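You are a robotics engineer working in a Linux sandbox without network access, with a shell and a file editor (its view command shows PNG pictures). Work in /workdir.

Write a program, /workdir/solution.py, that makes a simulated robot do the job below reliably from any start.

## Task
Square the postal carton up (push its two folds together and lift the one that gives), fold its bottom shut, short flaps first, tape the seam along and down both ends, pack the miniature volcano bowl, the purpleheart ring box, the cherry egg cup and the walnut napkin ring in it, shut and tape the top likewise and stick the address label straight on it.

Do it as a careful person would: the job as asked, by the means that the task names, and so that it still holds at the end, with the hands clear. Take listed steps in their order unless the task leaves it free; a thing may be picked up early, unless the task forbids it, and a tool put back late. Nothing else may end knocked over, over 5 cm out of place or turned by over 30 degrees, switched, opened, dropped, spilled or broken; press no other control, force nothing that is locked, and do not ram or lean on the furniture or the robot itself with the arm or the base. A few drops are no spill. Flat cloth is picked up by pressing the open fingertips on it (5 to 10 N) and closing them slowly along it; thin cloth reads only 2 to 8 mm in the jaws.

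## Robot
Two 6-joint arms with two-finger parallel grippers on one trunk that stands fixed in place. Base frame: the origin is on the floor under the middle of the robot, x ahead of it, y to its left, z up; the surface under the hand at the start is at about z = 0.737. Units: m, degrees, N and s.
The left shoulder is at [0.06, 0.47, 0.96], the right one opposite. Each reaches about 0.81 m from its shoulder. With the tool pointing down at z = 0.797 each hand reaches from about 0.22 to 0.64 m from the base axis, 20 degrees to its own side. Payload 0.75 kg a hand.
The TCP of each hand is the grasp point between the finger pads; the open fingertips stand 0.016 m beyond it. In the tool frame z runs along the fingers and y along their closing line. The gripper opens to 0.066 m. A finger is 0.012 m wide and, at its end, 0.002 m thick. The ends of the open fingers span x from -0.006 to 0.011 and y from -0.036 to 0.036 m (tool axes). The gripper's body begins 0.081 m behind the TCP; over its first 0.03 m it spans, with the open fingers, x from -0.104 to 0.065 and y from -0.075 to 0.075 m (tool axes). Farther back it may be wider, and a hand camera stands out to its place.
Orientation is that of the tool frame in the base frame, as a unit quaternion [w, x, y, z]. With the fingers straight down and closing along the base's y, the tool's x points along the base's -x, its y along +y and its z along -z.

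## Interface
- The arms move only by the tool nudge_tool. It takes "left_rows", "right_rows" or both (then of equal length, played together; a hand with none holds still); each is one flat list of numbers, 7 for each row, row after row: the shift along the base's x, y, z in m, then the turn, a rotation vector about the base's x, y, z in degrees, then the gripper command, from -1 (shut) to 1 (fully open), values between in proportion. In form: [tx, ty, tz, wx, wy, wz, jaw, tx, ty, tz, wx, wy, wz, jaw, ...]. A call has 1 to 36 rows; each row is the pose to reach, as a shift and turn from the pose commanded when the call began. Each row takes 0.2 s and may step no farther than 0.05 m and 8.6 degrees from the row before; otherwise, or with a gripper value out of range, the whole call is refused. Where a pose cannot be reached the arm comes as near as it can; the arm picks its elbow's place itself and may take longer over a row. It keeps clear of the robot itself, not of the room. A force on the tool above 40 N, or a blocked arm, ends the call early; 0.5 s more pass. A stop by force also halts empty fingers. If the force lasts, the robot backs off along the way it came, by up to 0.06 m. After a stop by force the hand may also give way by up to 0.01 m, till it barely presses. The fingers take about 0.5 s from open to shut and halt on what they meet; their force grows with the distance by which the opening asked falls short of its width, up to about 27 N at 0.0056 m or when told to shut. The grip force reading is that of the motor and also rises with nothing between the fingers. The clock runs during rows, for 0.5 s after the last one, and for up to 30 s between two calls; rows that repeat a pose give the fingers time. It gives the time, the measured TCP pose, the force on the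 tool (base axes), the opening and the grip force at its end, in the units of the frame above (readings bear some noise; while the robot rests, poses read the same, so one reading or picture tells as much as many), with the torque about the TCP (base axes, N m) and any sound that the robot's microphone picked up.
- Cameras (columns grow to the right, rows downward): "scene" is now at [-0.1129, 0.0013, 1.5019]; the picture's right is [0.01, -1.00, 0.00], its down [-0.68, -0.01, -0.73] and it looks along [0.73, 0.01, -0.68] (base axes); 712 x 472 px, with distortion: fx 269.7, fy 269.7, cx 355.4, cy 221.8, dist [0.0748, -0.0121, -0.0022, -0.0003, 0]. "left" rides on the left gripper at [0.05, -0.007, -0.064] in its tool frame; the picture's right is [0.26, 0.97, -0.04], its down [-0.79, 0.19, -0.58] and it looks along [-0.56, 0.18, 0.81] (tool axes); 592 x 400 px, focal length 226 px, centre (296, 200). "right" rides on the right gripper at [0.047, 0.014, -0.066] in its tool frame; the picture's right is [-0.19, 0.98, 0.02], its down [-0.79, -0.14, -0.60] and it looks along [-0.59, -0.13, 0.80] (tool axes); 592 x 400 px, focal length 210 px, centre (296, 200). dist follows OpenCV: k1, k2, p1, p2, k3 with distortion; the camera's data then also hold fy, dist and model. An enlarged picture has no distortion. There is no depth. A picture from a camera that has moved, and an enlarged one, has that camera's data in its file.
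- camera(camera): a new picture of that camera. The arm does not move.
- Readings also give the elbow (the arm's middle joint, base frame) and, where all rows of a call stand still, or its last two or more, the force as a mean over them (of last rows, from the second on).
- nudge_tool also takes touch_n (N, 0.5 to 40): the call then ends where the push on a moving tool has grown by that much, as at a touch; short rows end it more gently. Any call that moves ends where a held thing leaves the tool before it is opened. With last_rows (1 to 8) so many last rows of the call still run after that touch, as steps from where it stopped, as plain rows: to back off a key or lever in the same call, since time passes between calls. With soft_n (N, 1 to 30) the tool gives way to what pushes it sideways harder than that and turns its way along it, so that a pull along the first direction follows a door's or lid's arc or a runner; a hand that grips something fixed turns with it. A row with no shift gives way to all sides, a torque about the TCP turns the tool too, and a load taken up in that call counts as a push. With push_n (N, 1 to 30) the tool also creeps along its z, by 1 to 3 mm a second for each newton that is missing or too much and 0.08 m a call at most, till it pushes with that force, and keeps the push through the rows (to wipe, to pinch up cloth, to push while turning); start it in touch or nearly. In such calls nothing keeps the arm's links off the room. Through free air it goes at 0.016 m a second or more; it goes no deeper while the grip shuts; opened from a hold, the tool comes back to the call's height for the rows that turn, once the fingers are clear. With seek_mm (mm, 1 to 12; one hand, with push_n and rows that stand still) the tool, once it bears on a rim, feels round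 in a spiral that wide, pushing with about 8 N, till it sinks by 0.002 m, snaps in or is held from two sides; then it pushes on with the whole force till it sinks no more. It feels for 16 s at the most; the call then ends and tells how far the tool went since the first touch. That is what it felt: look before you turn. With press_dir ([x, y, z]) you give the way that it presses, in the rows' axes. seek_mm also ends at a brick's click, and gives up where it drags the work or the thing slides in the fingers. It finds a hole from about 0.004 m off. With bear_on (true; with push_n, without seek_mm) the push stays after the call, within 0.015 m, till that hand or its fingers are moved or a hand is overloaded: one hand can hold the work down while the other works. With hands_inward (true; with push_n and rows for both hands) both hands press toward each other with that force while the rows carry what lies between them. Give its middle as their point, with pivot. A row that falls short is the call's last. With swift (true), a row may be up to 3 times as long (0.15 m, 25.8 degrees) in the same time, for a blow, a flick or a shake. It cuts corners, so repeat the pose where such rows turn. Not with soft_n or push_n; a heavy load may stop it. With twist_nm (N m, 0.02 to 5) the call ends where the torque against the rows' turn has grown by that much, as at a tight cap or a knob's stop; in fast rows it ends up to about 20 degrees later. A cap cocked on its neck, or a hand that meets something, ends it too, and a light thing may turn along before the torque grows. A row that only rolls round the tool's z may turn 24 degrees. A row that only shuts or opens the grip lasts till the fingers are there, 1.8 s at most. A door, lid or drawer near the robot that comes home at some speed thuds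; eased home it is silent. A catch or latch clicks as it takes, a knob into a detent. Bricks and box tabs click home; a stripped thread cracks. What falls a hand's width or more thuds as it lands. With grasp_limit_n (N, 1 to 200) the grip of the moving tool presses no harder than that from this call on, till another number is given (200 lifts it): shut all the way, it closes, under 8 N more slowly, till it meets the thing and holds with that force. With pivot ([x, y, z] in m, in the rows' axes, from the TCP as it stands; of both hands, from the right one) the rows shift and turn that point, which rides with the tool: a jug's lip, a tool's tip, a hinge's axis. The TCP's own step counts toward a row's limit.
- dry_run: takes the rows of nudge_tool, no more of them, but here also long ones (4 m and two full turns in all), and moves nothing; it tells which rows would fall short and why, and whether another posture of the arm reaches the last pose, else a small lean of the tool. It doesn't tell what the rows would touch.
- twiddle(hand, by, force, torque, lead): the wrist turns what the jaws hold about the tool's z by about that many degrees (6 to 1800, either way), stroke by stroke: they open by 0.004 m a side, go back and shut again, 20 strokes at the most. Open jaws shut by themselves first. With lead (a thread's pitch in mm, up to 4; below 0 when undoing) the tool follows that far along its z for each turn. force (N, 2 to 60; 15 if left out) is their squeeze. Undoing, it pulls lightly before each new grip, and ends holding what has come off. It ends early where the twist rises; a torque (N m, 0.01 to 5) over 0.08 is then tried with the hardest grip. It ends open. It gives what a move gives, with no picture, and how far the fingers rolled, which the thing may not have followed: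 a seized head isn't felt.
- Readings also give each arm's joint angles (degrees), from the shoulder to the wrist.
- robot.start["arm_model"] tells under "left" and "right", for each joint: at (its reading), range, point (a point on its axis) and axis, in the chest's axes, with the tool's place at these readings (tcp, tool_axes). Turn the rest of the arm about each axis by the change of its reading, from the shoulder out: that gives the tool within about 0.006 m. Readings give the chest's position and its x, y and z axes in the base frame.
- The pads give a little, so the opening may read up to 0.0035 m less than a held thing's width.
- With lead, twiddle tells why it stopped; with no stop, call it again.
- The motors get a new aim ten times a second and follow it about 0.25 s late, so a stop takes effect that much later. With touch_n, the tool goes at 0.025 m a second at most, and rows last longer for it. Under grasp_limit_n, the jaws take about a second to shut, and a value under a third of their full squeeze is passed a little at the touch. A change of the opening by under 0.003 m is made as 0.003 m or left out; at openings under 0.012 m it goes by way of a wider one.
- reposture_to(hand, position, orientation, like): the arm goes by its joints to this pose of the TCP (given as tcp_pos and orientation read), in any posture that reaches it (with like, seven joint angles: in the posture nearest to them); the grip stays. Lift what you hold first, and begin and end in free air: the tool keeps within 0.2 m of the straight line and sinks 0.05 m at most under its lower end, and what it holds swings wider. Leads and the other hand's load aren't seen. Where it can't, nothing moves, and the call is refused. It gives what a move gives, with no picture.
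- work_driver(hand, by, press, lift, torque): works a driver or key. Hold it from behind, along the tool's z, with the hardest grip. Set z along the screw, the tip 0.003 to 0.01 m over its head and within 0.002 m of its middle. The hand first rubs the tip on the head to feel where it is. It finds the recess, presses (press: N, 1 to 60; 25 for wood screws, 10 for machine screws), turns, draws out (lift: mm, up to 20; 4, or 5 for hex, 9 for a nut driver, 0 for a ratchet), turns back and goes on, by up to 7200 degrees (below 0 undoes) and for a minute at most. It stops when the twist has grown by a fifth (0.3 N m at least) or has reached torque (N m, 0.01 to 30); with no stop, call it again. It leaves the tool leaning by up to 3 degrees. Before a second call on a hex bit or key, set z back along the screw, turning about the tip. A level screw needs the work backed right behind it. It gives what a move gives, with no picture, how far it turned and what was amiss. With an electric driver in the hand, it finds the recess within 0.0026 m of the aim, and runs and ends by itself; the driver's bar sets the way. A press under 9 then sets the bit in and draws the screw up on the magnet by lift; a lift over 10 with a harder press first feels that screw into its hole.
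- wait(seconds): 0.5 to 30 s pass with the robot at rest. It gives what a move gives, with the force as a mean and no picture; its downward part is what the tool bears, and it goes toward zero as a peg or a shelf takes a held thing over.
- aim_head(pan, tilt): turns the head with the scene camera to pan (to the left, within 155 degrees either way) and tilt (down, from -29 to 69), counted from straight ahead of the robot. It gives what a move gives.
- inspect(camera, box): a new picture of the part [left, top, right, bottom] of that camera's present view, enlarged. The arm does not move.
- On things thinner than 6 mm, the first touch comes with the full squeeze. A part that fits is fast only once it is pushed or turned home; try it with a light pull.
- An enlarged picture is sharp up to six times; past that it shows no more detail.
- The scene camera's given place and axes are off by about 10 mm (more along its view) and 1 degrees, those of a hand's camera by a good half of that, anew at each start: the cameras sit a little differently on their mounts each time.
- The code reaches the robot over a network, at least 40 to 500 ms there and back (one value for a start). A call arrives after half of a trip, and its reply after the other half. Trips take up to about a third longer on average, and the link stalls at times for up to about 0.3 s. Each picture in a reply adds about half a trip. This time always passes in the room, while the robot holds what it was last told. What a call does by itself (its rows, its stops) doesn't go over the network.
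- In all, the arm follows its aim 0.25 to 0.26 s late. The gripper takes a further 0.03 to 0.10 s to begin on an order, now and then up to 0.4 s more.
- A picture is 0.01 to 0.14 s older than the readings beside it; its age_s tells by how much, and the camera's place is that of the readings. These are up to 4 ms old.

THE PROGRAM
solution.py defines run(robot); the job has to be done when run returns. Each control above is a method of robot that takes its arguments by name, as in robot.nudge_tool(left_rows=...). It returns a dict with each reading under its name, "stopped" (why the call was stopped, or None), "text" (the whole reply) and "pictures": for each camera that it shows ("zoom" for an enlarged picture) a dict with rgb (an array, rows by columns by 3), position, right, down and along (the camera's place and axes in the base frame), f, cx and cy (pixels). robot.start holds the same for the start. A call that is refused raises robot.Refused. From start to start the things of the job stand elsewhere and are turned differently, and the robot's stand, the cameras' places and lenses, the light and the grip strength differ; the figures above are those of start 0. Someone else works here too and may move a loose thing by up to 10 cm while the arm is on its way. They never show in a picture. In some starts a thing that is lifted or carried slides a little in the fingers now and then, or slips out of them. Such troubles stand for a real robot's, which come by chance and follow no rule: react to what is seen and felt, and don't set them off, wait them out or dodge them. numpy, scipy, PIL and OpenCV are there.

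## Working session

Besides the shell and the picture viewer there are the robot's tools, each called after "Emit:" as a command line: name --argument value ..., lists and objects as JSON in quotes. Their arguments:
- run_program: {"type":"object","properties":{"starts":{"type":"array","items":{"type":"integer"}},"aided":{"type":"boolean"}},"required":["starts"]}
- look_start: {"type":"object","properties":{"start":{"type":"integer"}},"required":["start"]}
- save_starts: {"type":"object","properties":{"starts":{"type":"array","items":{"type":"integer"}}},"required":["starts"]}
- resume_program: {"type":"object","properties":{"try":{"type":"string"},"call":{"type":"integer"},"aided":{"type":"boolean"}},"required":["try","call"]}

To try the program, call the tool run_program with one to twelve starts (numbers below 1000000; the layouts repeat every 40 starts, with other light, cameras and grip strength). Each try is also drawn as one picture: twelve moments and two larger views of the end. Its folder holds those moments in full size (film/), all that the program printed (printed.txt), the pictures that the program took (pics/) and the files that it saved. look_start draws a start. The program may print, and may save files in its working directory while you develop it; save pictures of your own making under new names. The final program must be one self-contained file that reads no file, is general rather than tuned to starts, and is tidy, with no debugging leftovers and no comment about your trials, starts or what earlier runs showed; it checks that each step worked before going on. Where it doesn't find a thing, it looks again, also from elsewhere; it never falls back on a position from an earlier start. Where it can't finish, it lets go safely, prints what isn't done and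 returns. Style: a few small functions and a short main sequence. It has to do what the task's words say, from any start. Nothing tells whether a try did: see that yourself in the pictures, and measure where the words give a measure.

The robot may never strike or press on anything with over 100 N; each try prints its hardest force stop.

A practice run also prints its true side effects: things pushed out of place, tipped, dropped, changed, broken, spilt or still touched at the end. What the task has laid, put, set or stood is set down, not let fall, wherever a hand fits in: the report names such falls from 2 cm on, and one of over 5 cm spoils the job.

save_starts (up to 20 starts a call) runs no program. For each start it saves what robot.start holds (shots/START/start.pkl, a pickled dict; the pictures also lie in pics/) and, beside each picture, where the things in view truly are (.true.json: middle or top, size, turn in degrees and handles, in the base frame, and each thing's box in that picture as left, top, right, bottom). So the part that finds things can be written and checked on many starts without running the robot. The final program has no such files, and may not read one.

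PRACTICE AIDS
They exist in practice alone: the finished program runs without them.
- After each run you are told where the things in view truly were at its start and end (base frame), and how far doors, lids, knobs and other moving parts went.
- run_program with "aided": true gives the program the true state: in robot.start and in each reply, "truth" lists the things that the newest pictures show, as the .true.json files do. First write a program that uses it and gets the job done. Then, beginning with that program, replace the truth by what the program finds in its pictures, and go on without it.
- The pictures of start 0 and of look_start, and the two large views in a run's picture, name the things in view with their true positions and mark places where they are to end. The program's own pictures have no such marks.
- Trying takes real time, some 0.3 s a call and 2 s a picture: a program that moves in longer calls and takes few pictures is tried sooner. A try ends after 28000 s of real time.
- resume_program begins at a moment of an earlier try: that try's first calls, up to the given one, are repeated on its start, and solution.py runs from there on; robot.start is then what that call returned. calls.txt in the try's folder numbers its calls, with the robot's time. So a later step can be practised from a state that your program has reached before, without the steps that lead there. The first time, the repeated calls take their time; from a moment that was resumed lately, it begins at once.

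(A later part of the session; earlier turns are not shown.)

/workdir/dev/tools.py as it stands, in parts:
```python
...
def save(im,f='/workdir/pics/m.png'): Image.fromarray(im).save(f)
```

```bash
cd /workdir; sed -n '95,301p' src/d_things.py
```

```text
        return view

    def look(self, points, border, camera="scene"):
        """An enlarged picture of some points, with a border in metres."""
        view = self.head if camera == "scene" else self.view(camera)
        pixels = view.pixel(np.reshape(points, (-1, 1, 3)) + border * np.vstack([view.axes.T, -view.axes.T]))
        box = np.clip([(pixels.real.min(), pixels.imag.min()), (pixels.real.max(), pixels.imag.max())], 0, view.size - 1)
        return Shot(self.call("inspect", camera=camera, box=[int(v) for v in box.flat])["pictures"]["zoom"], view.error)

    def look_for(self, name, points, border, camera="scene"):
        shot = self.look(points, border, camera)
        for other in self.things.keys() - {name} if name in ITEMS else ():
            shot.blank(self.things[other].parts)
        return shot

    def look_closely(self, name, guesses):
        shot = self.look_for(name, np.vstack([corners(guess.parts) for guess in guesses]), 0.07 if name in ITEMS else 0.04)
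        match, place, guess = best_of((*fit(shot, guess.model, guess.place, guess.spread), guess) for guess in guesses)
        if name == "carton" and guess.spread[-1] > 1:
            for k, doubt in zip(range(4, 8), 2 * (0.018, 0.005)):
                place[k] = max((place[k], *range(-20, 111, 10)), key=lambda fold: shot.match(
                    guess.model(*place[:k], fold, *place[k + 1:]), 3) - doubt * (fold != place[k]))
            match, place = fit(shot, guess.model, place, np.divide(guess.spread, 2), (4, 2, 1))
        return match, guess._replace(place=place)

    def seek(self, name, guesses, best):
        """Search for a thing with the head, for a lost item also on its side, and then with a hand's camera."""
        (area, turns, _), known = KINDS[name], guesses if best else []
        side, least = "left" if sum(area[1]) > 0 else "right", 0.17 if name == "carton" else 0.28
        rounds = [(camera, guesses, 30 if known and name == "carton" else turns) for camera in ("scene", side)]
        if known and name in ITEMS:
            upright, fallen = ([guesses[0]._replace(shape=partial(shape, name))] for shape in (rigid_shape, toppled))
            rounds = [("scene", upright, turns), ("scene", fallen, 180), (side, upright, turns)]
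        for camera, shapes, turns in rounds:
            self.swing(*PARK)
            if camera == side:
                self.swing(**{side: Pose(np.array([0.28, 0.2 * SIDE[side], 1.1]), DOWN)})
            shot = self.look_for(name, list(product(*area, [self.table])), 0.04 if name in ITEMS else 0.13, camera)
            self.swing(*PARK)
            match, thing = self.look_closely(name, [*known, best_of(search(shot, guess, area, turns) for guess in shapes)[1]])
            known = [thing]
            if match > max(least, 0.6 * best):
                break
        if match <= least:
            raise Failed(f"the {name} was not found")
        return match, thing

    def see(self, name, guesses=None):
        """Look at a thing where it should be, and seek it if it matches much worse than it did at best."""
        guesses, best = guesses or [self.things[name]], self.matches.get(name, 0)
        match, thing = self.look_closely(name, guesses) if best else (0, None)
        if match <= 0.72 * best:
            log('  search', name, f'{match:.2f} {best:.2f}')  # dbg
            best *= 0.8
            match, thing = self.seek(name, guesses, best)
        seen(self, name, thing, match)  # dbg
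        self.things[name], self.matches[name] = thing, max(match, best)
        return thing

    def approach(self, name, left=None, right=None):
        """Take the hands near a thing and see that it is still there."""
        before = corners(self.things[name].parts)
        self.swing(left, right)
        shifts = corners(self.see(name).parts) - before
        if norm(shifts.mean(0)) > 0.007 or name not in ITEMS and np.abs(shifts).max() > 0.015:
            raise Failed(f"the {name} was moved")
        self.swing(left, right)

    def solids(self, *without):
        """The things seen on the table, and its crowded back and left end, as blocks."""
        found = [TABLE_BACK]
        for name, thing in self.things.items():
            if name not in without:
                found += [thing.solid] if name in (*ITEMS, "carton") else [bounds([part], thing.place[2]) for part in thing.parts]
            if name == "screw rack":
                found.append(Solid(thing.pose.p + 0.17 * thing.pose.R[:, 1], thing.pose.R[:, 0], (0.2, 0.12), 0.0, self.table + 0.07))
        return found


def lying(fold, yaw, angle=2):
    """The carton lying on its front wall, with its left fold at a point of the table."""
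    return Carton(fold + (LONG * heading(yaw) + SHORT * slope(heading(yaw), angle)) / 2 + BOARD * Z, yaw, angle)


def left_fold(carton):
    return carton.centre - lying(np.zeros(3), carton.yaw, carton.angle).centre


def as_carton(thing):
    (stance, base, _), (yaw, angle, *flaps) = thing.shape.args, thing.place[2:]
    return Carton(corners(thing.parts[::3]).mean(0), yaw, max(angle, 1), stance, flaps, base)


def as_thing(carton, table):
    shut = norm(np.subtract(carton.flaps, LEVEL)) < 1
    return Thing(partial(carton_shape, carton.stance, carton.base, shut), table, (*carton.centre[:2], carton.yaw, carton.angle, *carton.flaps),
                 (0.012, 0.012, 5, min(5, carton.angle / 3), *4 * [6 if carton.upright and not shut else 0.01]))


def see_carton(g, *cartons):
    """Look which of these states the carton is in, and just how."""
    g.swing(*PARK)
    g.carton = as_carton(g.see("carton", [as_thing(carton, g.table) for carton in cartons]))
    return g.carton


WEDGE = np.array([(3.1 + s * (5.5 + d / 4), y, 16.3 - d) for d in (0, 10, 26) for y in (0.3 + d / 26, 2.3 + 0.31 * d) for s in (1, -1)]) / 1000
SHOWN = np.array([[(0.3, 0.2, 0.9), (0.42, 0.18, 0.89), (0.44, -0.06, 0.9), (0.29, -0.08, 0.89), (0.3, 0.05, 0.97)],
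                  [(0.3, -0.36, 0.9), (0.46, -0.3, 0.9), (0.44, -0.08, 0.9), (0.3, 0.05, 0.89), (0.3, -0.15, 0.97)]])
USUAL_ERRORS = np.r_[3 * [0.008], 3 * [0.015], 2 * [0.7, 0.6, 0, 0.7, 2.5, 2, 2.5, 0.004, 0.004, 0.003]]


def showing_poses(g, arm, point, random):
    """Poses of all kinds in which the head sees both open fingertips at a point."""
    for R in Rot.from_quat(random.normal(size=(3000, 4))).as_matrix():
        pose, (across, _, along) = tip_at(point, R, OPEN), np.abs(unit(g.head.eye - point) @ R)
        if across > 0.45 and along < 0.7 and ease(arm, [pose], [TABLE._replace(top=0.86), TABLE_BACK]) > 0.8 and abs(arm.angles(pose)[4]) < 110:
            yield pose


def fingertips(arm, before, shot):
    """The pixels of the open fingertips that have come into a picture, each with its place on the hand."""
    change = shot.tone - before.tone
    dark = np.median(shot.tone[change[..., 0] < np.percentile(change[..., 0], 3)], 0)
    finger = np.sign(norm(change, axis=-1) - np.maximum(0.25, norm(shot.tone - dark, axis=-1))) * (norm(before.tone - dark, axis=-1) > 0.35)
    wedges, matches = [(WEDGE + arm.gap / 2 * Y) * (1, s, 1) for s in (1, -1)], []
    for wedge in wedges:
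        end, whole = (cv2.fillConvexPoly(np.zeros_like(finger), shot.hull(arm.p + part @ arm.R.T), 1) for part in (wedge[:8], wedge))
        shape = (2 * whole - 1) * cv2.dilate(end, np.ones((19, 19)))
        matches.append(cv2.matchTemplate(np.pad(finger, 120), shape, cv2.TM_CCORR) / (np.abs(shape).sum() + 1))
    for wedge, own, other in zip(wedges, matches, matches[::-1]):
        (x, y), tip = cv2.minMaxLoc(own + cv2.dilate(other, np.ones((31, 31))))[3], wedge[:4].mean(0)
        if own[y, x] > 0.72:
            yield shot.pixel(arm.p + arm.R @ tip) + complex(x - 120, y - 120), tip


def calibrate(g):
    """Set the head's camera and both arms right by the sight of the fingertips."""
    sights, random = [], np.random.default_rng(0)
    for arm, points in zip(g.arms, SHOWN):
        g.swing(*PARK)
        for point, before in [(point, g.look(point, 0.075)) for point in points]:
            for pose in islice(showing_poses(g, arm, point, random), 3):
                arm.swing(pose)
                shot = g.look(point, 0.075)
                sights += [(arm, arm.q, before, *found) for found in fingertips(arm, before, shot)]

    def misses(errors):
        eye, g.left.error, g.right.error = np.split(errors * USUAL_ERRORS, (6, 16))
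        d = np.array([(view.correct(eye).pixel(*placed([tip], arm.pose(q))) - pixel) / view.f for arm, q, view, pixel, tip in sights])
        return np.r_[1000 * d.real, 1000 * d.imag, errors]
    errors = least_squares(misses, least_squares(misses, np.zeros(26), loss="soft_l1").x, loss="cauchy", f_scale=2).x
    r = np.abs(misses(errors)[:-26])  # dbg
    eye, g.left.error, g.right.error = np.split(errors * USUAL_ERRORS, (6, 16))
    g.head.correct(eye)
    log('calib', len(sights), f'{np.median(r):.2f} {np.percentile(r, 90):.1f} |', fmt(eye * 1000), *('| ' + fmt(a.error * np.r_[7 * [10], 3 * [1000]]) for a in g.arms))  # dbg


def near_edge(g):
    """The line, as x for y, at which the head sees the dark floor give way to the table."""
    y, lines = np.linspace(-0.05, 0.3, 80), list(product(np.arange(-0.16, 0.17, 0.02), np.arange(0.19, 0.33, 0.003)))
    points = np.array([np.c_[np.polyval(line, y), y, 0 * y + g.table] for line in lines])
    shot = g.look(points[:, ::79], 0.03)
    far, near = (sample(shot.tone, shot.pixel(points + shift * X)) for shift in (0.004, -0.004))
    return lines[(far - near).sum((1, 2)).argmax()]


def find_one(g, names):
    """Search for the first of some things. Items look alike from afar, so a close look tells which one it has found."""
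    def guess(name, place):
        own = (1,) if name in ITEMS else ()
        return [Thing(partial(rigid_shape, name), g.table, (*place[:3], *own), (0.005, 0.005, 5, *np.multiply(own, 0.04)))]
    place = g.see(names[0], guess(names[0], (0, 0, 0))).place
    if names[0] in ITEMS and names[1:]:
        del g.things[names[0]], g.matches[names[0]]
        match, thing, name = best_of((*g.look_closely(name, guess(name, place)), name) for name in names)
        g.things[name], g.matches[name] = thing, match


def find_flat(g):
    """The flat carton. Its slots and the table's edge can pass for its outline, but only the true place is of one colour all over."""
    flat = see_carton(g, Carton(np.zeros(3), -90), Carton(np.zeros(3), 90))
    shot, face = g.look(flat.centre, 0.39), np.array([list(product(np.linspace(-0.16, 0.16, 30), np.linspace(-0.11, 0.11, 20), [0]))])

    def mark(carton):
        thing, colours = as_thing(carton, g.table), sample(shot.tone, shot.pixel(carton.centre + face @ flat.axes.T))[0, :, 1:]
        return fit(shot, thing.model, thing.place, thing.spread, (3, 1))[0] / np.abs(colours - np.median(colours, 0)).mean()
    shifts = product((0, -SHORT, SHORT, -LONG, LONG), (0, -FLAP, FLAP), [0])
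    return max((flat._replace(centre=flat.centre + flat.axes @ shift) for shift in shifts), key=mark)


def survey(g):
    """Find the table's height by a touch on the flat carton, and then every thing."""
    calibrate(g)
    flat = find_flat(g)
    touch = tip_at(flat.centre + 0.03 * Z, tool_axes(slope(heading(40), -80), -X), SHUT)
    g.right.swing(above(touch, 0.04))
    g.right.move(touch, free=True)
    feel_down(g.right, 0.05)
    g.table = g.right.tip[2] - 0.0132
    g.right.move(above(touch, 0.04))
    g.swing(*(pose._replace(jaw=OPEN) for pose in PARK))
    see_carton(g, flat)
    while missing := [name for name in KINDS if name not in g.things]:
        find_one(g, missing)
    g.gun_home, g.edge = g.things["tape gun"], near_edge(g)
    log('table edge', fmt(V(np.polyval(g.edge, 0.1) * 1000, g.edge[0] * 57)))  # dbg
```

```bash
cd /workdir; sed -n '1,94p' src/d_things.py; grep -n "def bench_place" -A16 src/*.py; cat dev/hooks.py dev/res.py | cut -c1-200
```

```text
LONG, SHORT, WALL, FLAP, BOARD = 0.21, 0.15, 0.101, 0.075, 0.004
LEVEL = (90, 90, 90, 90)
LYING, UPRIGHT, ON_END = np.eye(3), turn(X, 90), turn(Y, 90) @ turn(X, 90)
LABEL, FEEDER = np.array([0.114, 0.076, 0.0003]), 0.075
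CUP, RING, CASE, BOWL = ITEMS = "egg cup", "napkin ring", "ring box", "volcano bowl"
Kind = namedtuple("Kind", "area turns parts_mm")
KINDS = {
    "carton": Kind(((0.24, 0.62), (-0.38, 0.14)), 90, None),
    "tape gun": Kind(((0.3, 0.64), (-0.64, -0.22)), 90, [
        *turned((54, 5, 54, 53), (37, 52, 37, 53.2), (14, 53, 14, 58), at=(37, 9, 0)), *turned((12, 5, 12, 55), at=(140, -50, 0)),
        block((107, -11.7, 29), [(46, -87.5, 0), (0.3, 0, 0), (0, 0, 48)]), block((-87, -17, 29), np.diag((125, 20, 31))),
        np.array([[(-38, -32, z), (140, -54, z), (70, 23, z), (-38, 23, z)] for z in (0.4, 3.4)])]),
    "label feeder": Kind(((0.42, 0.68), (-0.12, 0.36)), 70, [
        block(1000 * FEEDER * Z, np.diag(1000 * LABEL)), block((31, 0, 36), np.diag((108, 119, 72)))]),
    "screw rack": Kind(((0.32, 0.6), (0.1, 0.5)), 90, [
        block((0, 0, 14), np.diag((240, 60, 28))), block((100, 0, 102), np.diag((14, 70, 14)))]),
    CUP: Kind(((0.22, 0.68), (-0.2, 0.4)), 0, turned((19, 0, 19, 1.5), (19.5, 22, 23, 40.5), (20.5, 39, 20.5, 40.7))),
    RING: Kind(((0.22, 0.68), (-0.2, 0.4)), 0, turned((23, 0, 24.5, 8.5), (24, 24, 23.5, 31), (17, 30, 17, 31.2))),
    CASE: Kind(((0.22, 0.68), (-0.2, 0.4)), 0, turned((22.5, 0, 22.5, 28.5), (6, 37, 6, 37.5))),
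    BOWL: Kind(((0.22, 0.68), (-0.2, 0.4)), 90, [turned((12, 0, 21, 12))[0] * (1.3, 1, 1), *turned((13, 12.2, 4.5, 21))])}


def rigid_shape(name, size=1.0):
    return [part * size / 1000 for part in KINDS[name].parts_mm]


def toppled(name, size):
    """An item that lies on its side."""
    parts = placed(rigid_shape(name, size), Pose(0 * Z, turn(Y, 85)))
    return [part - bounds(parts, 0).centre for part in parts]


def carton_shape(stance, base, shut, angle, *flaps):
    """Each wall with its two flaps. The carton's own axes run along its front wall, toward the flaps that move, and to the back.

    Shut flaps span the whole end, since tape hides their seam."""
    end, parts = slope(X, angle), []
    for k, (along, middle) in enumerate(((X, -SHORT * end), (end, LONG * X), (-X, SHORT * end), (-end, -LONG * X))):
        out = np.cross(Y, along)
        middle, (length, height) = (middle + BOARD * out) / 2, (SHORT, WALL - 2 * BOARD) if k % 2 else (LONG, WALL)
        parts.append(block(middle, (length * along, height * Y, BOARD * out)))
        for side, fold, whole in ((Y, np.radians(flaps[k]), shut), (-Y, 0, base)):
            flap = -2 * middle if whole else FLAP * (side * np.cos(fold) - out * np.sin(fold))
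            parts.append(block(middle + (height * side + flap) / 2, ((length - 0.006) * along, flap, BOARD * unit(np.cross(along, flap)))))
    parts = np.array(parts) @ stance.T
    return parts - parts[..., 2].min() * Z


def placed(parts, pose):
    return [part @ pose.R.T + pose.p for part in parts]


class Thing(namedtuple("Thing", "shape table place spread")):
    """Something on the table. Its place is x, y, yaw and the numbers of its shape; each is unsure by its spread."""

    def model(self, x, y, yaw, *own):
        return placed(self.shape(*own), Pose((x, y, self.table), turn(Z, yaw)))

    parts = property(lambda self: self.model(*self.place))
    solid = property(lambda self: bounds(self.parts, self.place[2]))
    pose = property(lambda self: Pose(np.array([*self.place[:2], self.table]), turn(Z, self.place[2])))


class Carton(namedtuple("Carton", "centre yaw angle stance flaps base", defaults=(2, LYING, (0, 0, 0, 0), False))):
    """The angle is that of its walls. Upright, its flaps are the left, far, right and near one; base: those below are shut."""
    axes = property(lambda self: turn(Z, self.yaw) @ self.stance)
    upright = property(lambda self: self.stance[2, 1] > 0.5)
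    seam = property(lambda self: heading(self.yaw))
    left = property(lambda self: heading(self.yaw + 90))
    rim = property(lambda self: self.centre + (WALL / 2 - 0.003) * Z)
    lid = property(lambda self: self.centre + (WALL + BOARD) / 2 * Z)


PARK = Pose(np.array([0.3, 0.45, 1.03]), DOWN), Pose(np.array([0.4, -0.45, 1.12]), DOWN)


class Worker(Rig):
    """The robot with what it has seen."""
    gun_out = pressed = False

    def __init__(self, robot):
        super().__init__(robot)
        self.table, self.things, self.matches, self.carton, self.hoped, self.attempt = 0.74, {}, {}, None, [], 0
        self.call("aim_head", pan=-10, tilt=52)
        self.head = self.view("scene")

    def view(self, camera):
        view = View(self.call("camera", camera=camera)["pictures"][camera], np.zeros(6))
        if camera in SIDE:
            arm = getattr(self, camera)
            R = arm.R @ arm.told.R.T
            view.correct(np.r_[arm.p + R @ (view.eye - arm.told.p) - view.eye, np.radians(rotvec(R))])
src/f_carton.py:6:def bench_place(g):
src/f_carton.py-7-    """Where the carton stands for folding, taping and packing, as a block."""
src/f_carton.py-8-    places = [Solid(BENCH + [x, y, g.table], heading(SEAM), (LONG / 2 + BOARD, SHORT / 2 + BOARD), 0.0, g.table + WALL + FLAP)
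src/f_carton.py-9-              for x in (0, -0.01, -0.02) for y in np.arange(-0.04, 0.05, 0.01)]
src/f_carton.py-10-    fixed = g.solids("carton", *ITEMS)
src/f_carton.py-11-    return max(places, key=lambda place: 2 * min(0.035, *(gap(place, solid) for solid in fixed)) - norm((place.centre - BENCH)[:2]))
src/f_carton.py-12-
src/f_carton.py-13-
src/f_carton.py-14-def footprint(flat):
src/f_carton.py-15-    return Solid(flat.centre, flat.seam, ((LONG + SHORT) / 2, WALL / 2 + FLAP), 0.0, flat.centre[2] + 0.007)
src/f_carton.py-16-
src/f_carton.py-17-
src/f_carton.py-18-def slide_way(flat, to, count=6):
src/f_carton.py-19-    """The flat carton on its way to another place; it shifts early and turns late."""
src/f_carton.py-20-    return [flat._replace(centre=flat.centre + t * (2 - t) * (to.centre - flat.centre), yaw=flat.yaw + t * t * (to.yaw - flat.yaw))
src/f_carton.py-21-            for t in np.linspace(0, 1, count)]
src/f_carton.py-22-

import io, json, pickle, traceback, types, time
_calls = open('calls.pkl', 'wb'); _log = open('log.txt', 'w'); _states = open('states.pkl', 'wb')
np.set_printoptions(precision=4, suppress=True, linewidth=200)
STATE = None; STOP = 99; MAXTRY = 9; NOTES = True
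def log(*a, **k): print(*a, file=_log, flush=True, **k)
def V(*a): return np.array(a, float)
def fmt(v): return ' '.join(f'{x:.0f}' for x in v)
class _Pk(pickle.Pickler):
    def persistent_id(self, o):
        if isinstance(o, Rig): return '_G'
        return o.__name__ if isinstance(o, (type, types.FunctionType)) and globals().get(o.__name__) is o else None
class _Un(pickle.Unpickler):
    def persistent_load(self, k): return globals()[k]
def _name(n):
    for k in (*ITEMS, 'tape gun'):
        if n.endswith(k) and 'goal' not in n: return k
    return n.replace('postal carton ', '').replace('address ', '')
_Worker = Worker
class Worker(_Worker):
    def __init__(self, robot):
        globals()['_G'] = self; self.truth = {}; self.n = 0; self.clock = 0
        if STATE: self.robot = robot; self.__dict__.update(_Un(io.BytesIO(STATE)).load()); self.gun_home = self.things['tape gun']._replace(place=(*self.gun_home.p[:2], bearing(self.gun_home.R[:, 0]))
        else: self.robot = robot; self.take(robot.start); super().__init__(robot)
        pickle.dump(dict({k: v for k, v in robot.start.items() if k != 'pictures'}, n=self.n if STATE else 0), open('start.pkl', 'wb'))
    def take(self, r):
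        tr = r.get("truth") or []
        for t in (tr['things'] if isinstance(tr, dict) else tr): t['n'] = self.n; self.truth[_name(t['name'])] = t
    def call(self, name, **kw):
        self.n += 1
        try: r = super().call(name, **kw)
        except self.robot.Refused as e: log('  ! refused', self.n, name, str(e)[:150]); pickle.dump(('refused', kw, {}), _calls); raise
        self.take(r); self.clock = r.get('clock', self.clock)
        pickle.dump((name, kw, {k: v for k, v in r.items() if k != 'pictures'}), _calls); _calls.flush()
        if name not in ('inspect', 'camera'):
            extra = [l.split('; the commanded')[0][:130] for l in r['text'].split('\n') if l and not l.startswith(('left_', 'right_', 'left joints', 'right joints', 'chest', 'head', 'clock', 'stops so
            for l in extra: log(f'<{l[7:]}>', end=' ') if l.startswith('heard') else log('  !', self.n, l)
        return r
    def play(self, poses, free, options):
        for a in poses:
            q = a.q; worst = 99; sing = 99
            for P in poses[a]:
                q2 = a.angles(P); worst = min(worst, margin(q2)); q = q if q2 is None else q2; sing = min(sing, abs(q[5]))
            if worst < 1 or sing < 8: log('  !! limit', self.n + 1, a.side, round(worst), 'sing', round(sing), fmt(q), where())
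        return super().play(poses, free, options)
def where():
    return '/'.join(f'{f.name}:{f.lineno}' for f in traceback.extract_stack() if f.name not in ('<module>', 'run', 'until', 'move', 'swing', 'play', 'where', 'go', 'approach', 'nudge_tool', 'call'))[-
def true_carton(g):
    T = {k: t for k, t in g.truth.items() if t['n'] == g.n}
    if 'postal carton' not in T: return None
    t = T['postal carton']; W = [T[k] for k in ('left wall', 'right wall', 'back wall') if k in T]
    c = (V(*t['centre']) + V(*T['back wall']['centre'])) / 2 if 'back wall' in T else None
    return c, t, (180 - W[0]['now'] if 'back' in W[0]['name'] else W[0]['now']) if W else -1, ' '.join(sorted(''.join(w[0] for w in k.split()[:2][::-1]) + f"{v['now']:.0f}" for k, v in T.items() if k.
def seen(g, name, thing, match):
    s = f'  {g.n} {name} {match:.2f} {fmt(V(*thing.place[:2]) * 1000)} {fmt(thing.place[2:3] if name != "carton" else thing.place[2:])}'
    if name == 'carton':
        tc = true_carton(g)
        if tc: s += f" | e {fmt((thing.place[:2] - tc[0][:2]) * 1000) if tc[0] is not None else '?'} yaw {tc[1]['yaw']:.0f} tilt {tc[1]['tilt']} a {tc[2]:.0f} {tc[3]}"
    else:
        t = g.truth.get('label' if 'label' in name else name)
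        if t and t['n'] == g.n: s += f" | e {fmt((V(*thing.place[:2]) - t['centre'][:2]) * 1000)} yaw {t.get('yaw', 0):.0f}" + (f" TILT {t['tilt']}" if t.get('tilt') else '')
        if name in ITEMS and match > .45 and (not t or t['n'] != g.n or norm(V(*thing.place[:2]) - t['centre'][:2]) < .004): return
    log(s)
def note(g, text, key='carton'):
    if not NOTES: return log(f'  {g.n} {text}')
    P = {'carton': V(.41, -.13, .84), 'label': g.left.tip}.get(key)
    if P is None: P = min((a.tip for a in g.arms), key=lambda p: p[2])
    g.look(P, .22 if key in ('carton', 'tape gun') else .12); s = ''
    if key == 'carton':
        tc = true_carton(g)
        if tc: s = f"{fmt(V(*tc[1]['centre']) * 1000)} yaw {tc[1]['yaw']:.0f} tilt {tc[1]['tilt']} a {tc[2]:.0f} {tc[3]}"
    elif key in g.truth and g.truth[key]['n'] == g.n:
        t = g.truth[key]; s = f"{fmt(V(*t['centre']) * 1000)} yaw {t.get('yaw', 0):.0f} tilt {t.get('tilt')} z {fmt((V(*t['foot_top_z']) - g.table) * 1000)} tip {fmt((P - g.table * Z) * 1000)}"
    log(f'  {g.n} {text}:', s, *(f"| {a.side[0]} {fmt((a.p - a.goal.p) * 1000)} F {fmt(a.force)} g {a.gap * 1000:.0f}" for a, p in zip(g.arms, PARK) if norm(a.p - p.p) > .05))
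def gun_true(g, guess):
    t = g.truth['tape gun']; c = V(*t['centre']); h = V(*t['handles'][0]) - c
    def res(w):
        R = Rot.from_rotvec(w).as_matrix() @ guess
        return np.r_[(R @ V(-.093, -.018, 0) - h) / .0006, (np.degrees(np.arccos(np.clip(R[2, 2], -1, 1))) - t['tilt']) / .4, (np.abs(R[2]) @ V(.307, .125, .058) - np.diff(t['foot_top_z'])) / .001, np
    return c, Rot.from_rotvec(min((least_squares(res, g.right.R[:,1]*k + 1e-3) for k in (-.7,0,.7)),key=lambda r:r.cost).x).as_matrix() @ guess
def note_gun(t, match, first):
    g = t.g; gun = t.gun(t.error); r = gun.p + gun.R @ ROLLER; B = axes(-g.carton.seam); s = f'  {g.n} {match:.2f}'
    if first: s += f' held {fmt((r - t.arm.p) @ t.arm.R * 1000)} rot {fmt(t.error[3:])}'
    if g.truth.get('tape gun', {}).get('n') == g.n:
        c, G = gun_true(g, g.right.R @ HELD.R); true = c + G @ (ROLLER - .029 * Z); tc = true_carton(g); s += f' e {fmt((r - true) @ B * 1000)}'
        F = [v['centre'] for k, v in g.truth.items() if k.endswith('flap') and k.split()[0] in ('front', 'back') and v['centre'][2] > g.carton.lid[2] - .02 and v['n'] == g.n]
        if len(F) == 2 and not first:
            lid = np.mean(F, 0) + .002 * Z; Bt = axes(-heading((tc[1]['yaw'] + 90) % 180 - 90)) if tc else B
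            s += f' box {fmt((g.carton.lid - lid) @ B * 1000)} TRUE {fmt((true - lid) @ Bt * 1000)}'
    log(s, end='\n' if first else ' ')
def begin(g, step):
    log(f'== {g.k} {step.__name__} #{g.attempt} call {g.n} t {g.clock:.0f} cpu {time.process_time():.0f}')
    if g.attempt >= MAXTRY and step in (tape, square_up): raise RuntimeError('maxtry')
    b = io.BytesIO(); _Pk(b).dump({k: v for k, v in g.__dict__.items() if k not in ('robot', 'truth')})
    pickle.dump((g.n, b.getvalue()), _states); _states.flush()
def run(robot):
    g = Worker(robot)
    try:
        if not STATE:
            survey(g); g.k = 0
            if 'postal carton' in g.truth: log('table e', round(1000 * (g.table - g.truth['postal carton']['foot_top_z'][0]), 1))
        for g.k in range(g.k, min(STOP, len(JOB))): until(g, *JOB[g.k][1:])
        g.k += 1; begin(g, run); log('DONE')
    except Exception:
        log('ABORT', traceback.format_exc()[-350:]); let_go(g)
#!/usr/bin/env python3
import sys,pickle,glob
d=sorted(glob.glob(f'/workdir/runs/{sys.argv[1]}*'))[0]; f=open(d+'/states.pkl','rb'); S={}
while True:
    try: n,b=pickle.load(f); S[n]=b
    except EOFError: break
n=int(sys.argv[2]) if len(sys.argv)>2 else max(S)
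open('/workdir/dev/st.py','w').write(f'\nSTATE={S[n]!r}\n'); print(d,n)
```

```bash
cd /workdir; sed -n '95,241p' src/a_core.py; cd dev; OMP_NUM_THREADS=1 python3 ev.py 123_start412 123_start413 123_start414 123_start415 123_start416 123_start417; cp ../pics/m.png ../pics/m1.png;  OMP_NUM_THREADS=1 python3 ev.py 123_start418 123_start419 123_start420 123_start421 123_start422 123_start423; cp ../pics/m.png ../pics/m2.png
```

```text
    return Rot.from_rotvec(np.radians(rotvec(R1 @ R0.T)) * t).as_matrix() @ R0


def strides(a, b, step, swing):
    """How many rows it takes from one pose to another."""
    return max(1, int(np.ceil(max(norm(b.p - a.p) / step, norm(rotvec(b.R @ a.R.T)) / swing, norm(b.push - a.push) / 3))))


def between(a, b, count):
    return [Pose(a.p + (b.p - a.p) * t, blend(a.R, b.R, t), b.jaw, a.push + (b.push - a.push) * t)
            for t in np.arange(1, count + 1) / count]


class Arm:
    """One arm: where its hand is, the pose wanted of it, and the pose commanded to get there."""
    tool, error = FINGERS, np.zeros(10)

    def __init__(self, side, rig):
        self.side, self.rig, self.trim = side, rig, np.zeros((2, 7))
        self.read(rig.robot.start)
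        self.rest(OPEN)

    def move(self, *poses, **options):
        self.rig.move(*({self: pose} for pose in poses), **options)

    def swing(self, pose):
        self.rig.swing(**{self.side: pose})

    def pose(self, q):
        """The true pose at these joint readings. The arm's error is an offset for each joint and a shift of its shoulder."""
        p, R = tool_pose(self.side, q + self.error[:7])
        return Pose(p + self.error[7:], R)

    def angles(self, pose):
        q = joints(self.side, pose.p - self.error[7:], pose.R)
        return None if q is None else q - self.error[:7]

    def read(self, reply):
        s = self.side
        if s + "_tcp_pos" in reply:
            p, self.q, self.force = (np.array(reply[s + key], float) for key in ("_tcp_pos", "_joint angles", "_contact_force"))
            self.told, self.gap = Pose(p, Rot.from_quat(np.roll(reply[s + "_orientation"], -1)).as_matrix()), reply[s + "_finger_gap"]
            true, (p, R) = self.pose(self.q), tool_pose(s, self.q)
            self.p, self.R = self.told.p + true.p - p, true.R @ R.T @ self.told.R
            self.tip = self.p + 0.016 * self.R[:, 2]

    def command(self, pose):
        """The pose to command next so that the soft, sticky joints come to rest at the wanted one."""
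        q = self.angles(pose)
        if q is None:
            return pose
        nudged = [self.pose(q + 0.01 * e) for e in np.eye(7)]
        tip, mass, load = (np.degrees([n.p - pose.p + (n.R - pose.R) @ point for n in nudged]) / 0.01
                           for point in (self.tool.tip, -0.11 * Z, self.tool.centre))
        strain = np.degrees((tip @ pose.push + load[:, 2] * self.tool.weight) / STIFFNESS)
        self.way, self.last = np.clip(self.way + (q + 0.2 * strain - self.last) / 0.15, -1, 1), q + 0.2 * strain
        q = q + strain + SAG * mass[:, 2] + (FRICTION + LOAD_FRICTION * np.abs(mass[:, 2])) * self.way
        return Pose(*tool_pose(self.side, np.clip(q + (self.trim * self.shares()).sum(0), LOW + 0.3, HIGH - 0.3)), pose.jaw)

    def shares(self):
        return np.array([1 + self.way, 1 - self.way]) / 2

    def rest(self, jaw):
        """Aim at the pose that the arm is in."""
        self.goal, self.way, self.last = Pose(self.p, self.R, jaw), np.zeros(7), self.angles(self)
        self.last = self.q if self.last is None else self.last
        self.sent = self.command(self.goal)

    def learn(self):
        """After a move in free air, what is missing corrects later moves, mostly those the same way."""
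        wanted, got = self.angles(self.goal), self.angles(self)
        if wanted is not None and got is not None and abs(got[5]) > 12:
            self.trim = np.clip(self.trim + np.clip(wanted - got, -1, 1) * (0.25 + 0.5 * self.shares()), -2.5, 2.5)


class Rig:
    """The robot with its two arms."""

    def __init__(self, robot):
        self.robot = robot
        self.left, self.right = self.arms = Arm("left", self), Arm("right", self)

    def call(self, name, **arguments):
        reply = getattr(self.robot, name)(**arguments)
        self.left.read(reply)
        self.right.read(reply)
        return reply

    def move(self, *stops, step=0.03, swing=7.0, hold=0, free=False, **options):
        """Straight lines through stops, each a pose for both hands or a dict with that of one."""
        rows = {}
        for stop in stops:
            stop = stop if isinstance(stop, dict) else dict(zip(self.arms, stop))
            count = max(strides(rows.setdefault(arm, [arm.goal])[-1], pose, step, swing) for arm, pose in stop.items())
            for arm, pose in stop.items():
                rows[arm] += between(rows[arm][-1], pose, count)
        self.play({arm: r[1:] + r[-1:] * hold for arm, r in rows.items()}, free, options)

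    def swing(self, left=None, right=None):
        """Through free air joint by joint, over whatever is in the way."""
        ways = {arm: free_way(arm, pose, self.solids()) for arm, pose in zip(self.arms, (left, right))
                if pose and (strides(pose, arm.goal, 0.001, 1) > 1 or pose.jaw not in (None, arm.goal.jaw))}
        if ways:
            count = max(map(len, ways.values()))
            self.play({arm: way + way[-1:] * (count - len(way)) for arm, way in ways.items()}, True, {})

    def play(self, poses, free, options):
        rows = {arm: [(arm.goal, arm.sent)] for arm in poses}
        commands = {arm: [arm.command(pose) for pose in poses[arm]] for arm in poses}
        for i in range(len(next(iter(poses.values())))):
            count = max(strides(rows[arm][-1][1], commands[arm][i], 0.049, 8.4) for arm in poses)
            for arm in poses:
                rows[arm] += [(poses[arm][i], c) for c in between(rows[arm][-1][1], commands[arm][i], count)]
        rows = {arm: r[1:] for arm, r in rows.items()}
        while all(rows.values()):
            count = min(len(list(takewhile(lambda row: norm(rotvec(row[1].R @ arm.sent.R.T)) < 140, r[:36])))
                        for arm, r in rows.items())
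            reply = self.call("nudge_tool", **options, **{
                arm.side + "_rows": [float(v) for _, c in r[:count] for v in (*(c.p - arm.sent.p), *rotvec(c.R @ arm.sent.R.T), c.jaw)]
                for arm, r in rows.items()})
            slip = re.search(r"stopped in row (\d+).*left the tool", reply["text"])
            count = min(count, int(slip[1])) if slip else count
            for arm, r in rows.items():
                arm.goal, arm.sent = r[count - 1]
                rows[arm] = r[count:]
            if reply["stopped"] or "out of reach" in reply["text"]:
                for arm in rows if slip else self.arms:
                    self.stay(arm)
                if not slip or any(arm.goal.jaw == SHUT and arm.gap < 0.001 for arm in rows):
                    raise Failed("a thing slipped from the hand" if slip else "a move was cut short")
                return self.play({arm: [pose for pose, _ in r] for arm, r in rows.items()}, False, options)
        for arm in rows if free else ():
            if norm(arm.p - poses[arm][-1].p) > 0.022:
                log('  !! resync', arm.side, fmt(1000 * (arm.p - arm.goal.p)))  # dbg
                self.stay(arm)
                arm.move(poses[arm][-1])
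            arm.learn()

    def stay(self, arm):
        """After a move that was cut short, aim at the pose that the arm has got to."""
        arm.rest(arm.goal.jaw)
        c = arm.sent
        try:
            self.call("reposture_to", hand=arm.side, position=c.p.tolist(), like=arm.q.tolist(),
                      orientation=np.roll(Rot.from_matrix(c.R).as_quat(), 1).tolist())
        except self.robot.Refused:
            arm.sent = arm.told._replace(jaw=c.jaw)
```

View /workdir/pics/m1.png

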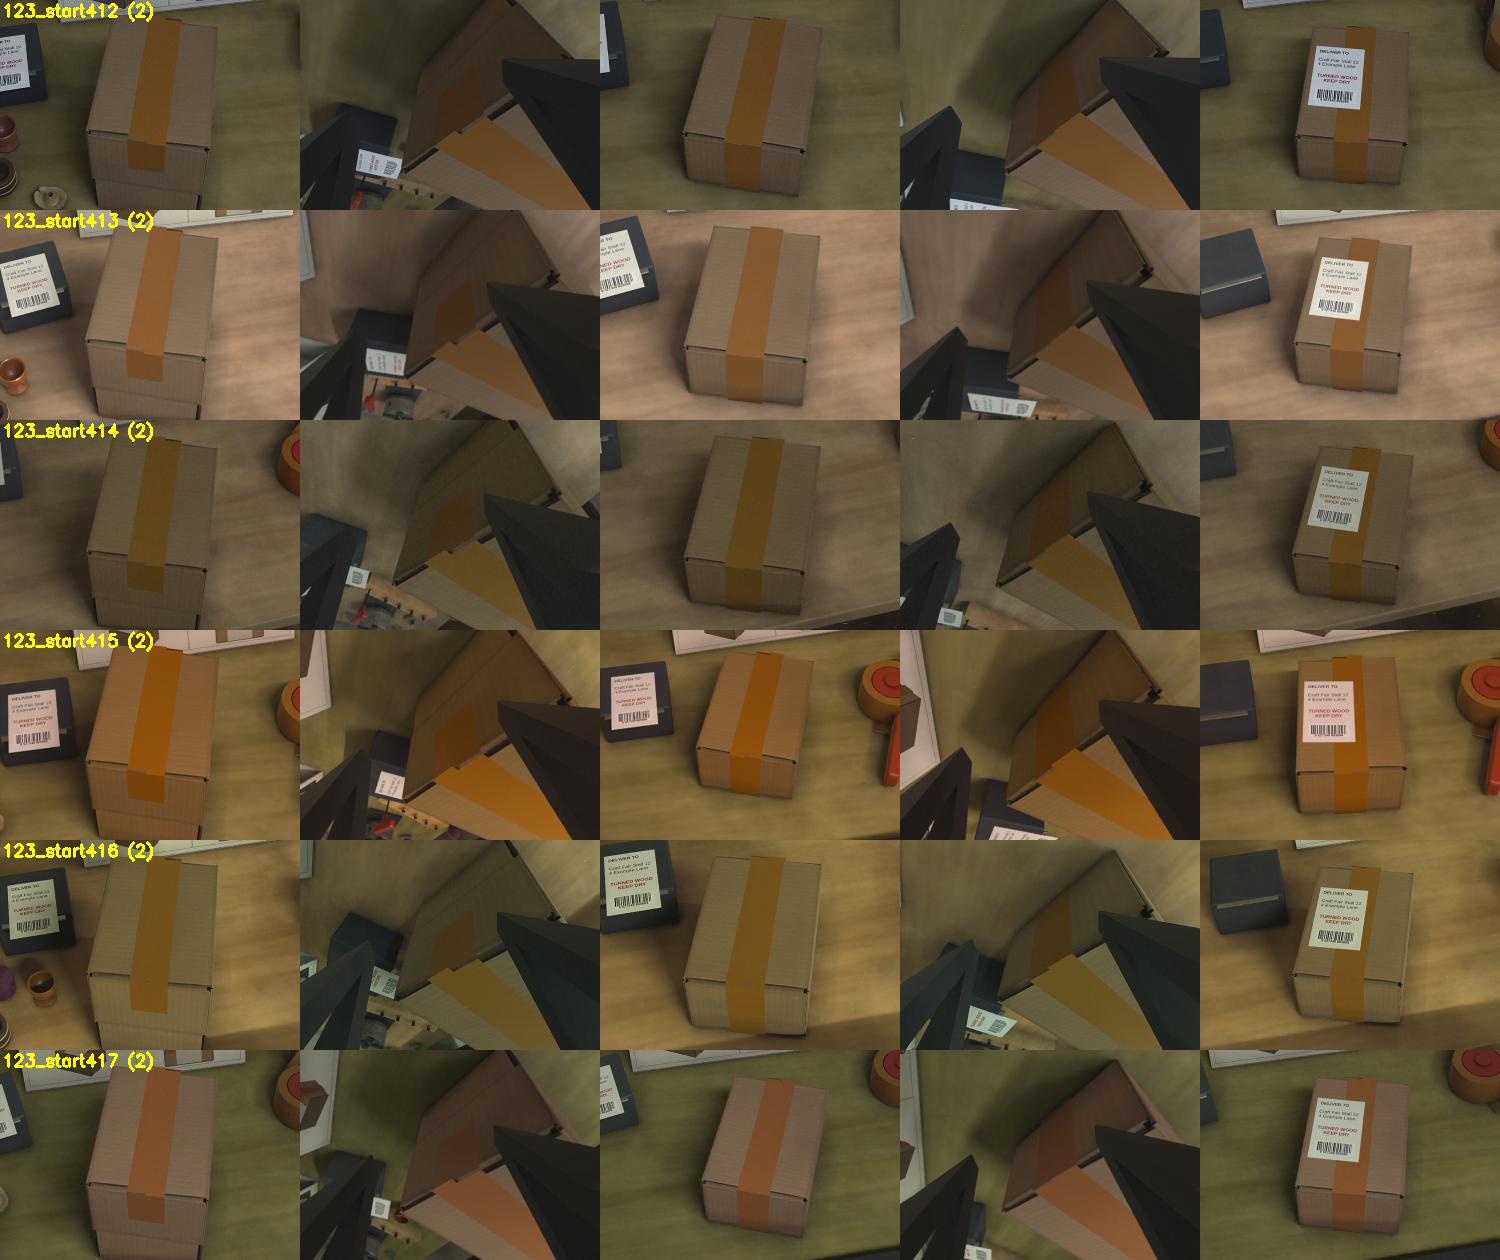

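View /workdir/pics/m2.png

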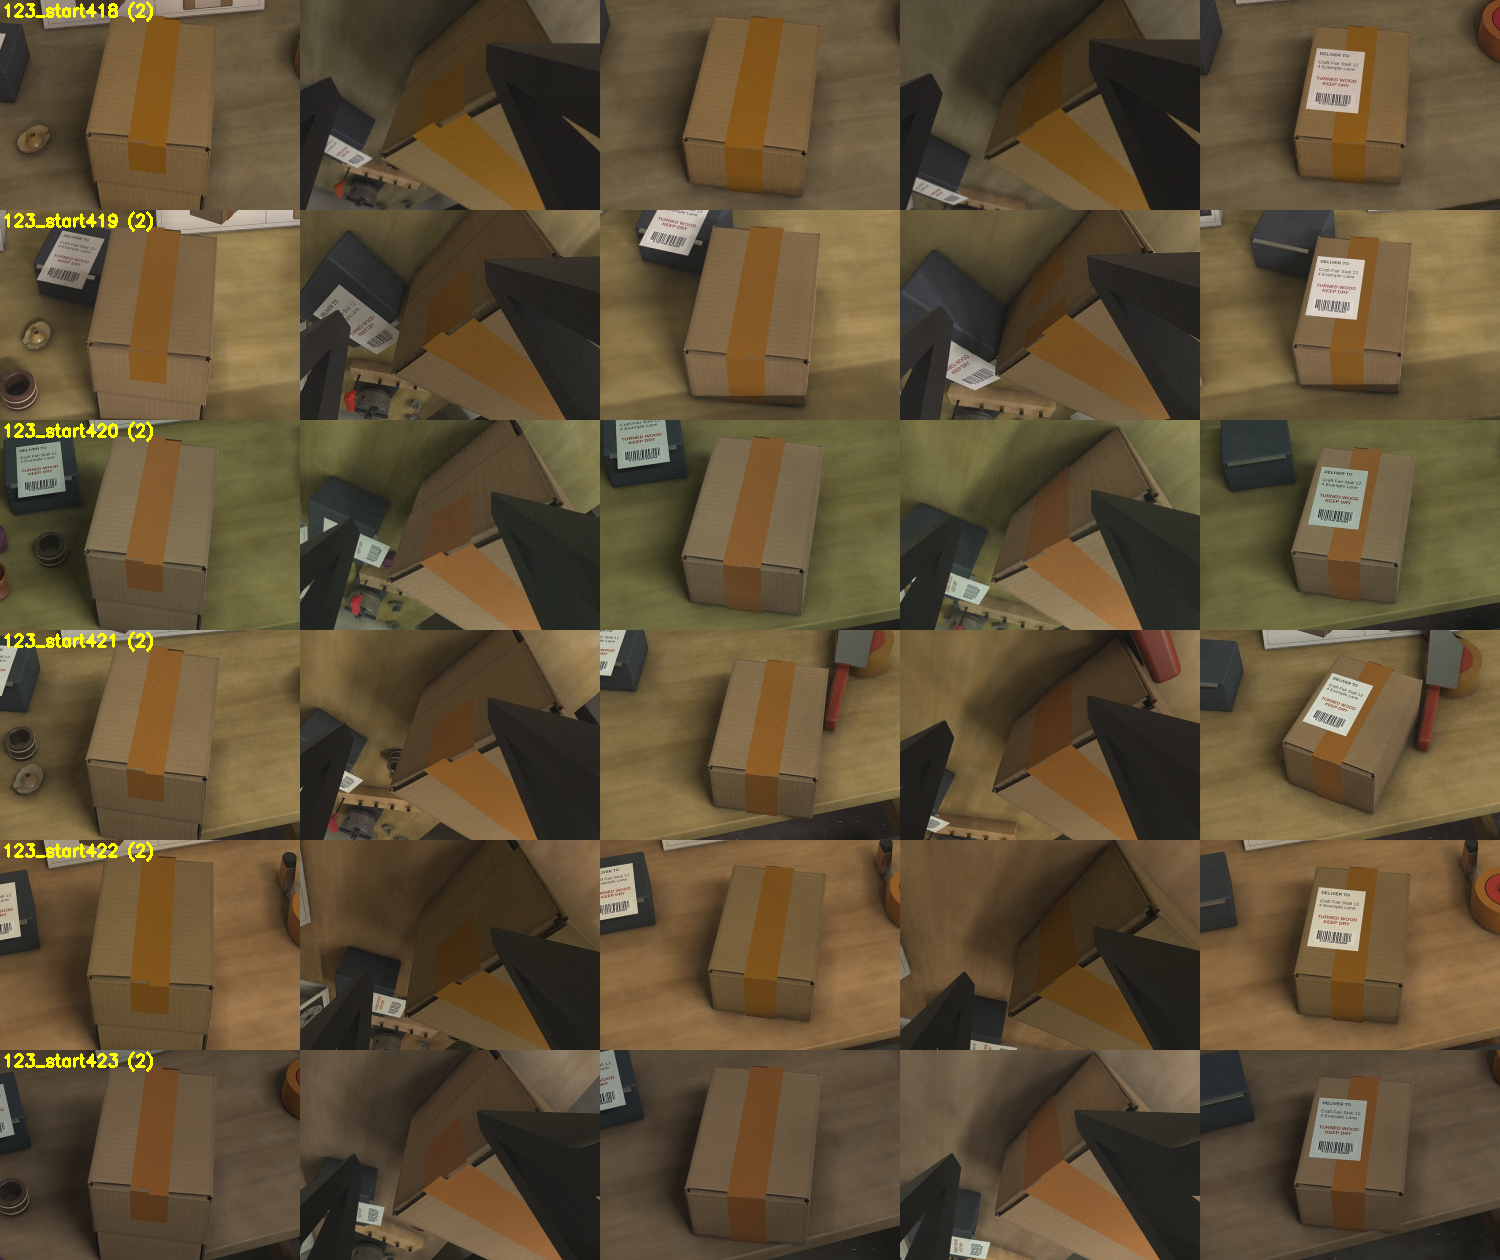

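```bash
cd /workdir; md5sum solution.py dev/solution_122.py; for r in 413 418; do echo $r; ls runs/123_start$r/pics/*.png | xargs -n1 basename | awk -F_ '$1>470 && $1<600{printf "%s%s ", $1, substr($2,1,1)}'; echo; done
```

```text
c1941c48ddce81701e55525f076b700f  solution.py
c1941c48ddce81701e55525f076b700f  dev/solution_122.py
413
471z 472z 473z 477z 489z 490z 491z 492z 493z 496z 498z 499z 512z 513z 514z 515z 518z 520z 521z 532z 533z 534z 536z 539z 541z 542z 554z 555z 556z 560z 570z 571z 572z 575z 577z 578z 590z 598z 
418
471z 472z 475z 477z 478z 489z 490z 491z 492z 496z 498z 499z 510z 511z 512z 517z 530z 531z 532z 536z 548z 549z 550z 553z 555z 556z 569z 577z 586z 588z 594z 
```

```bash
cd /workdir/dev; python3 - <<'E'
import glob,cv2,numpy as np
from PIL import Image
rows=[]
for run,N in (('123_start413',(541,577,590)),('123_start418',(498,555,569))):
    rows.append(np.hstack([cv2.putText(cv2.resize(np.array(Image.open(glob.glob(f'/workdir/runs/{run}/pics/{n:03d}_*.png')[0]).convert('RGB')),(440,293),interpolation=cv2.INTER_AREA),f'{run} {n}',(2,16),0,.55,(255,255,0),2) for n in N]))
Image.fromarray(np.vstack(rows)).save('/workdir/pics/m.png')
E
```

```text
(no output)
```

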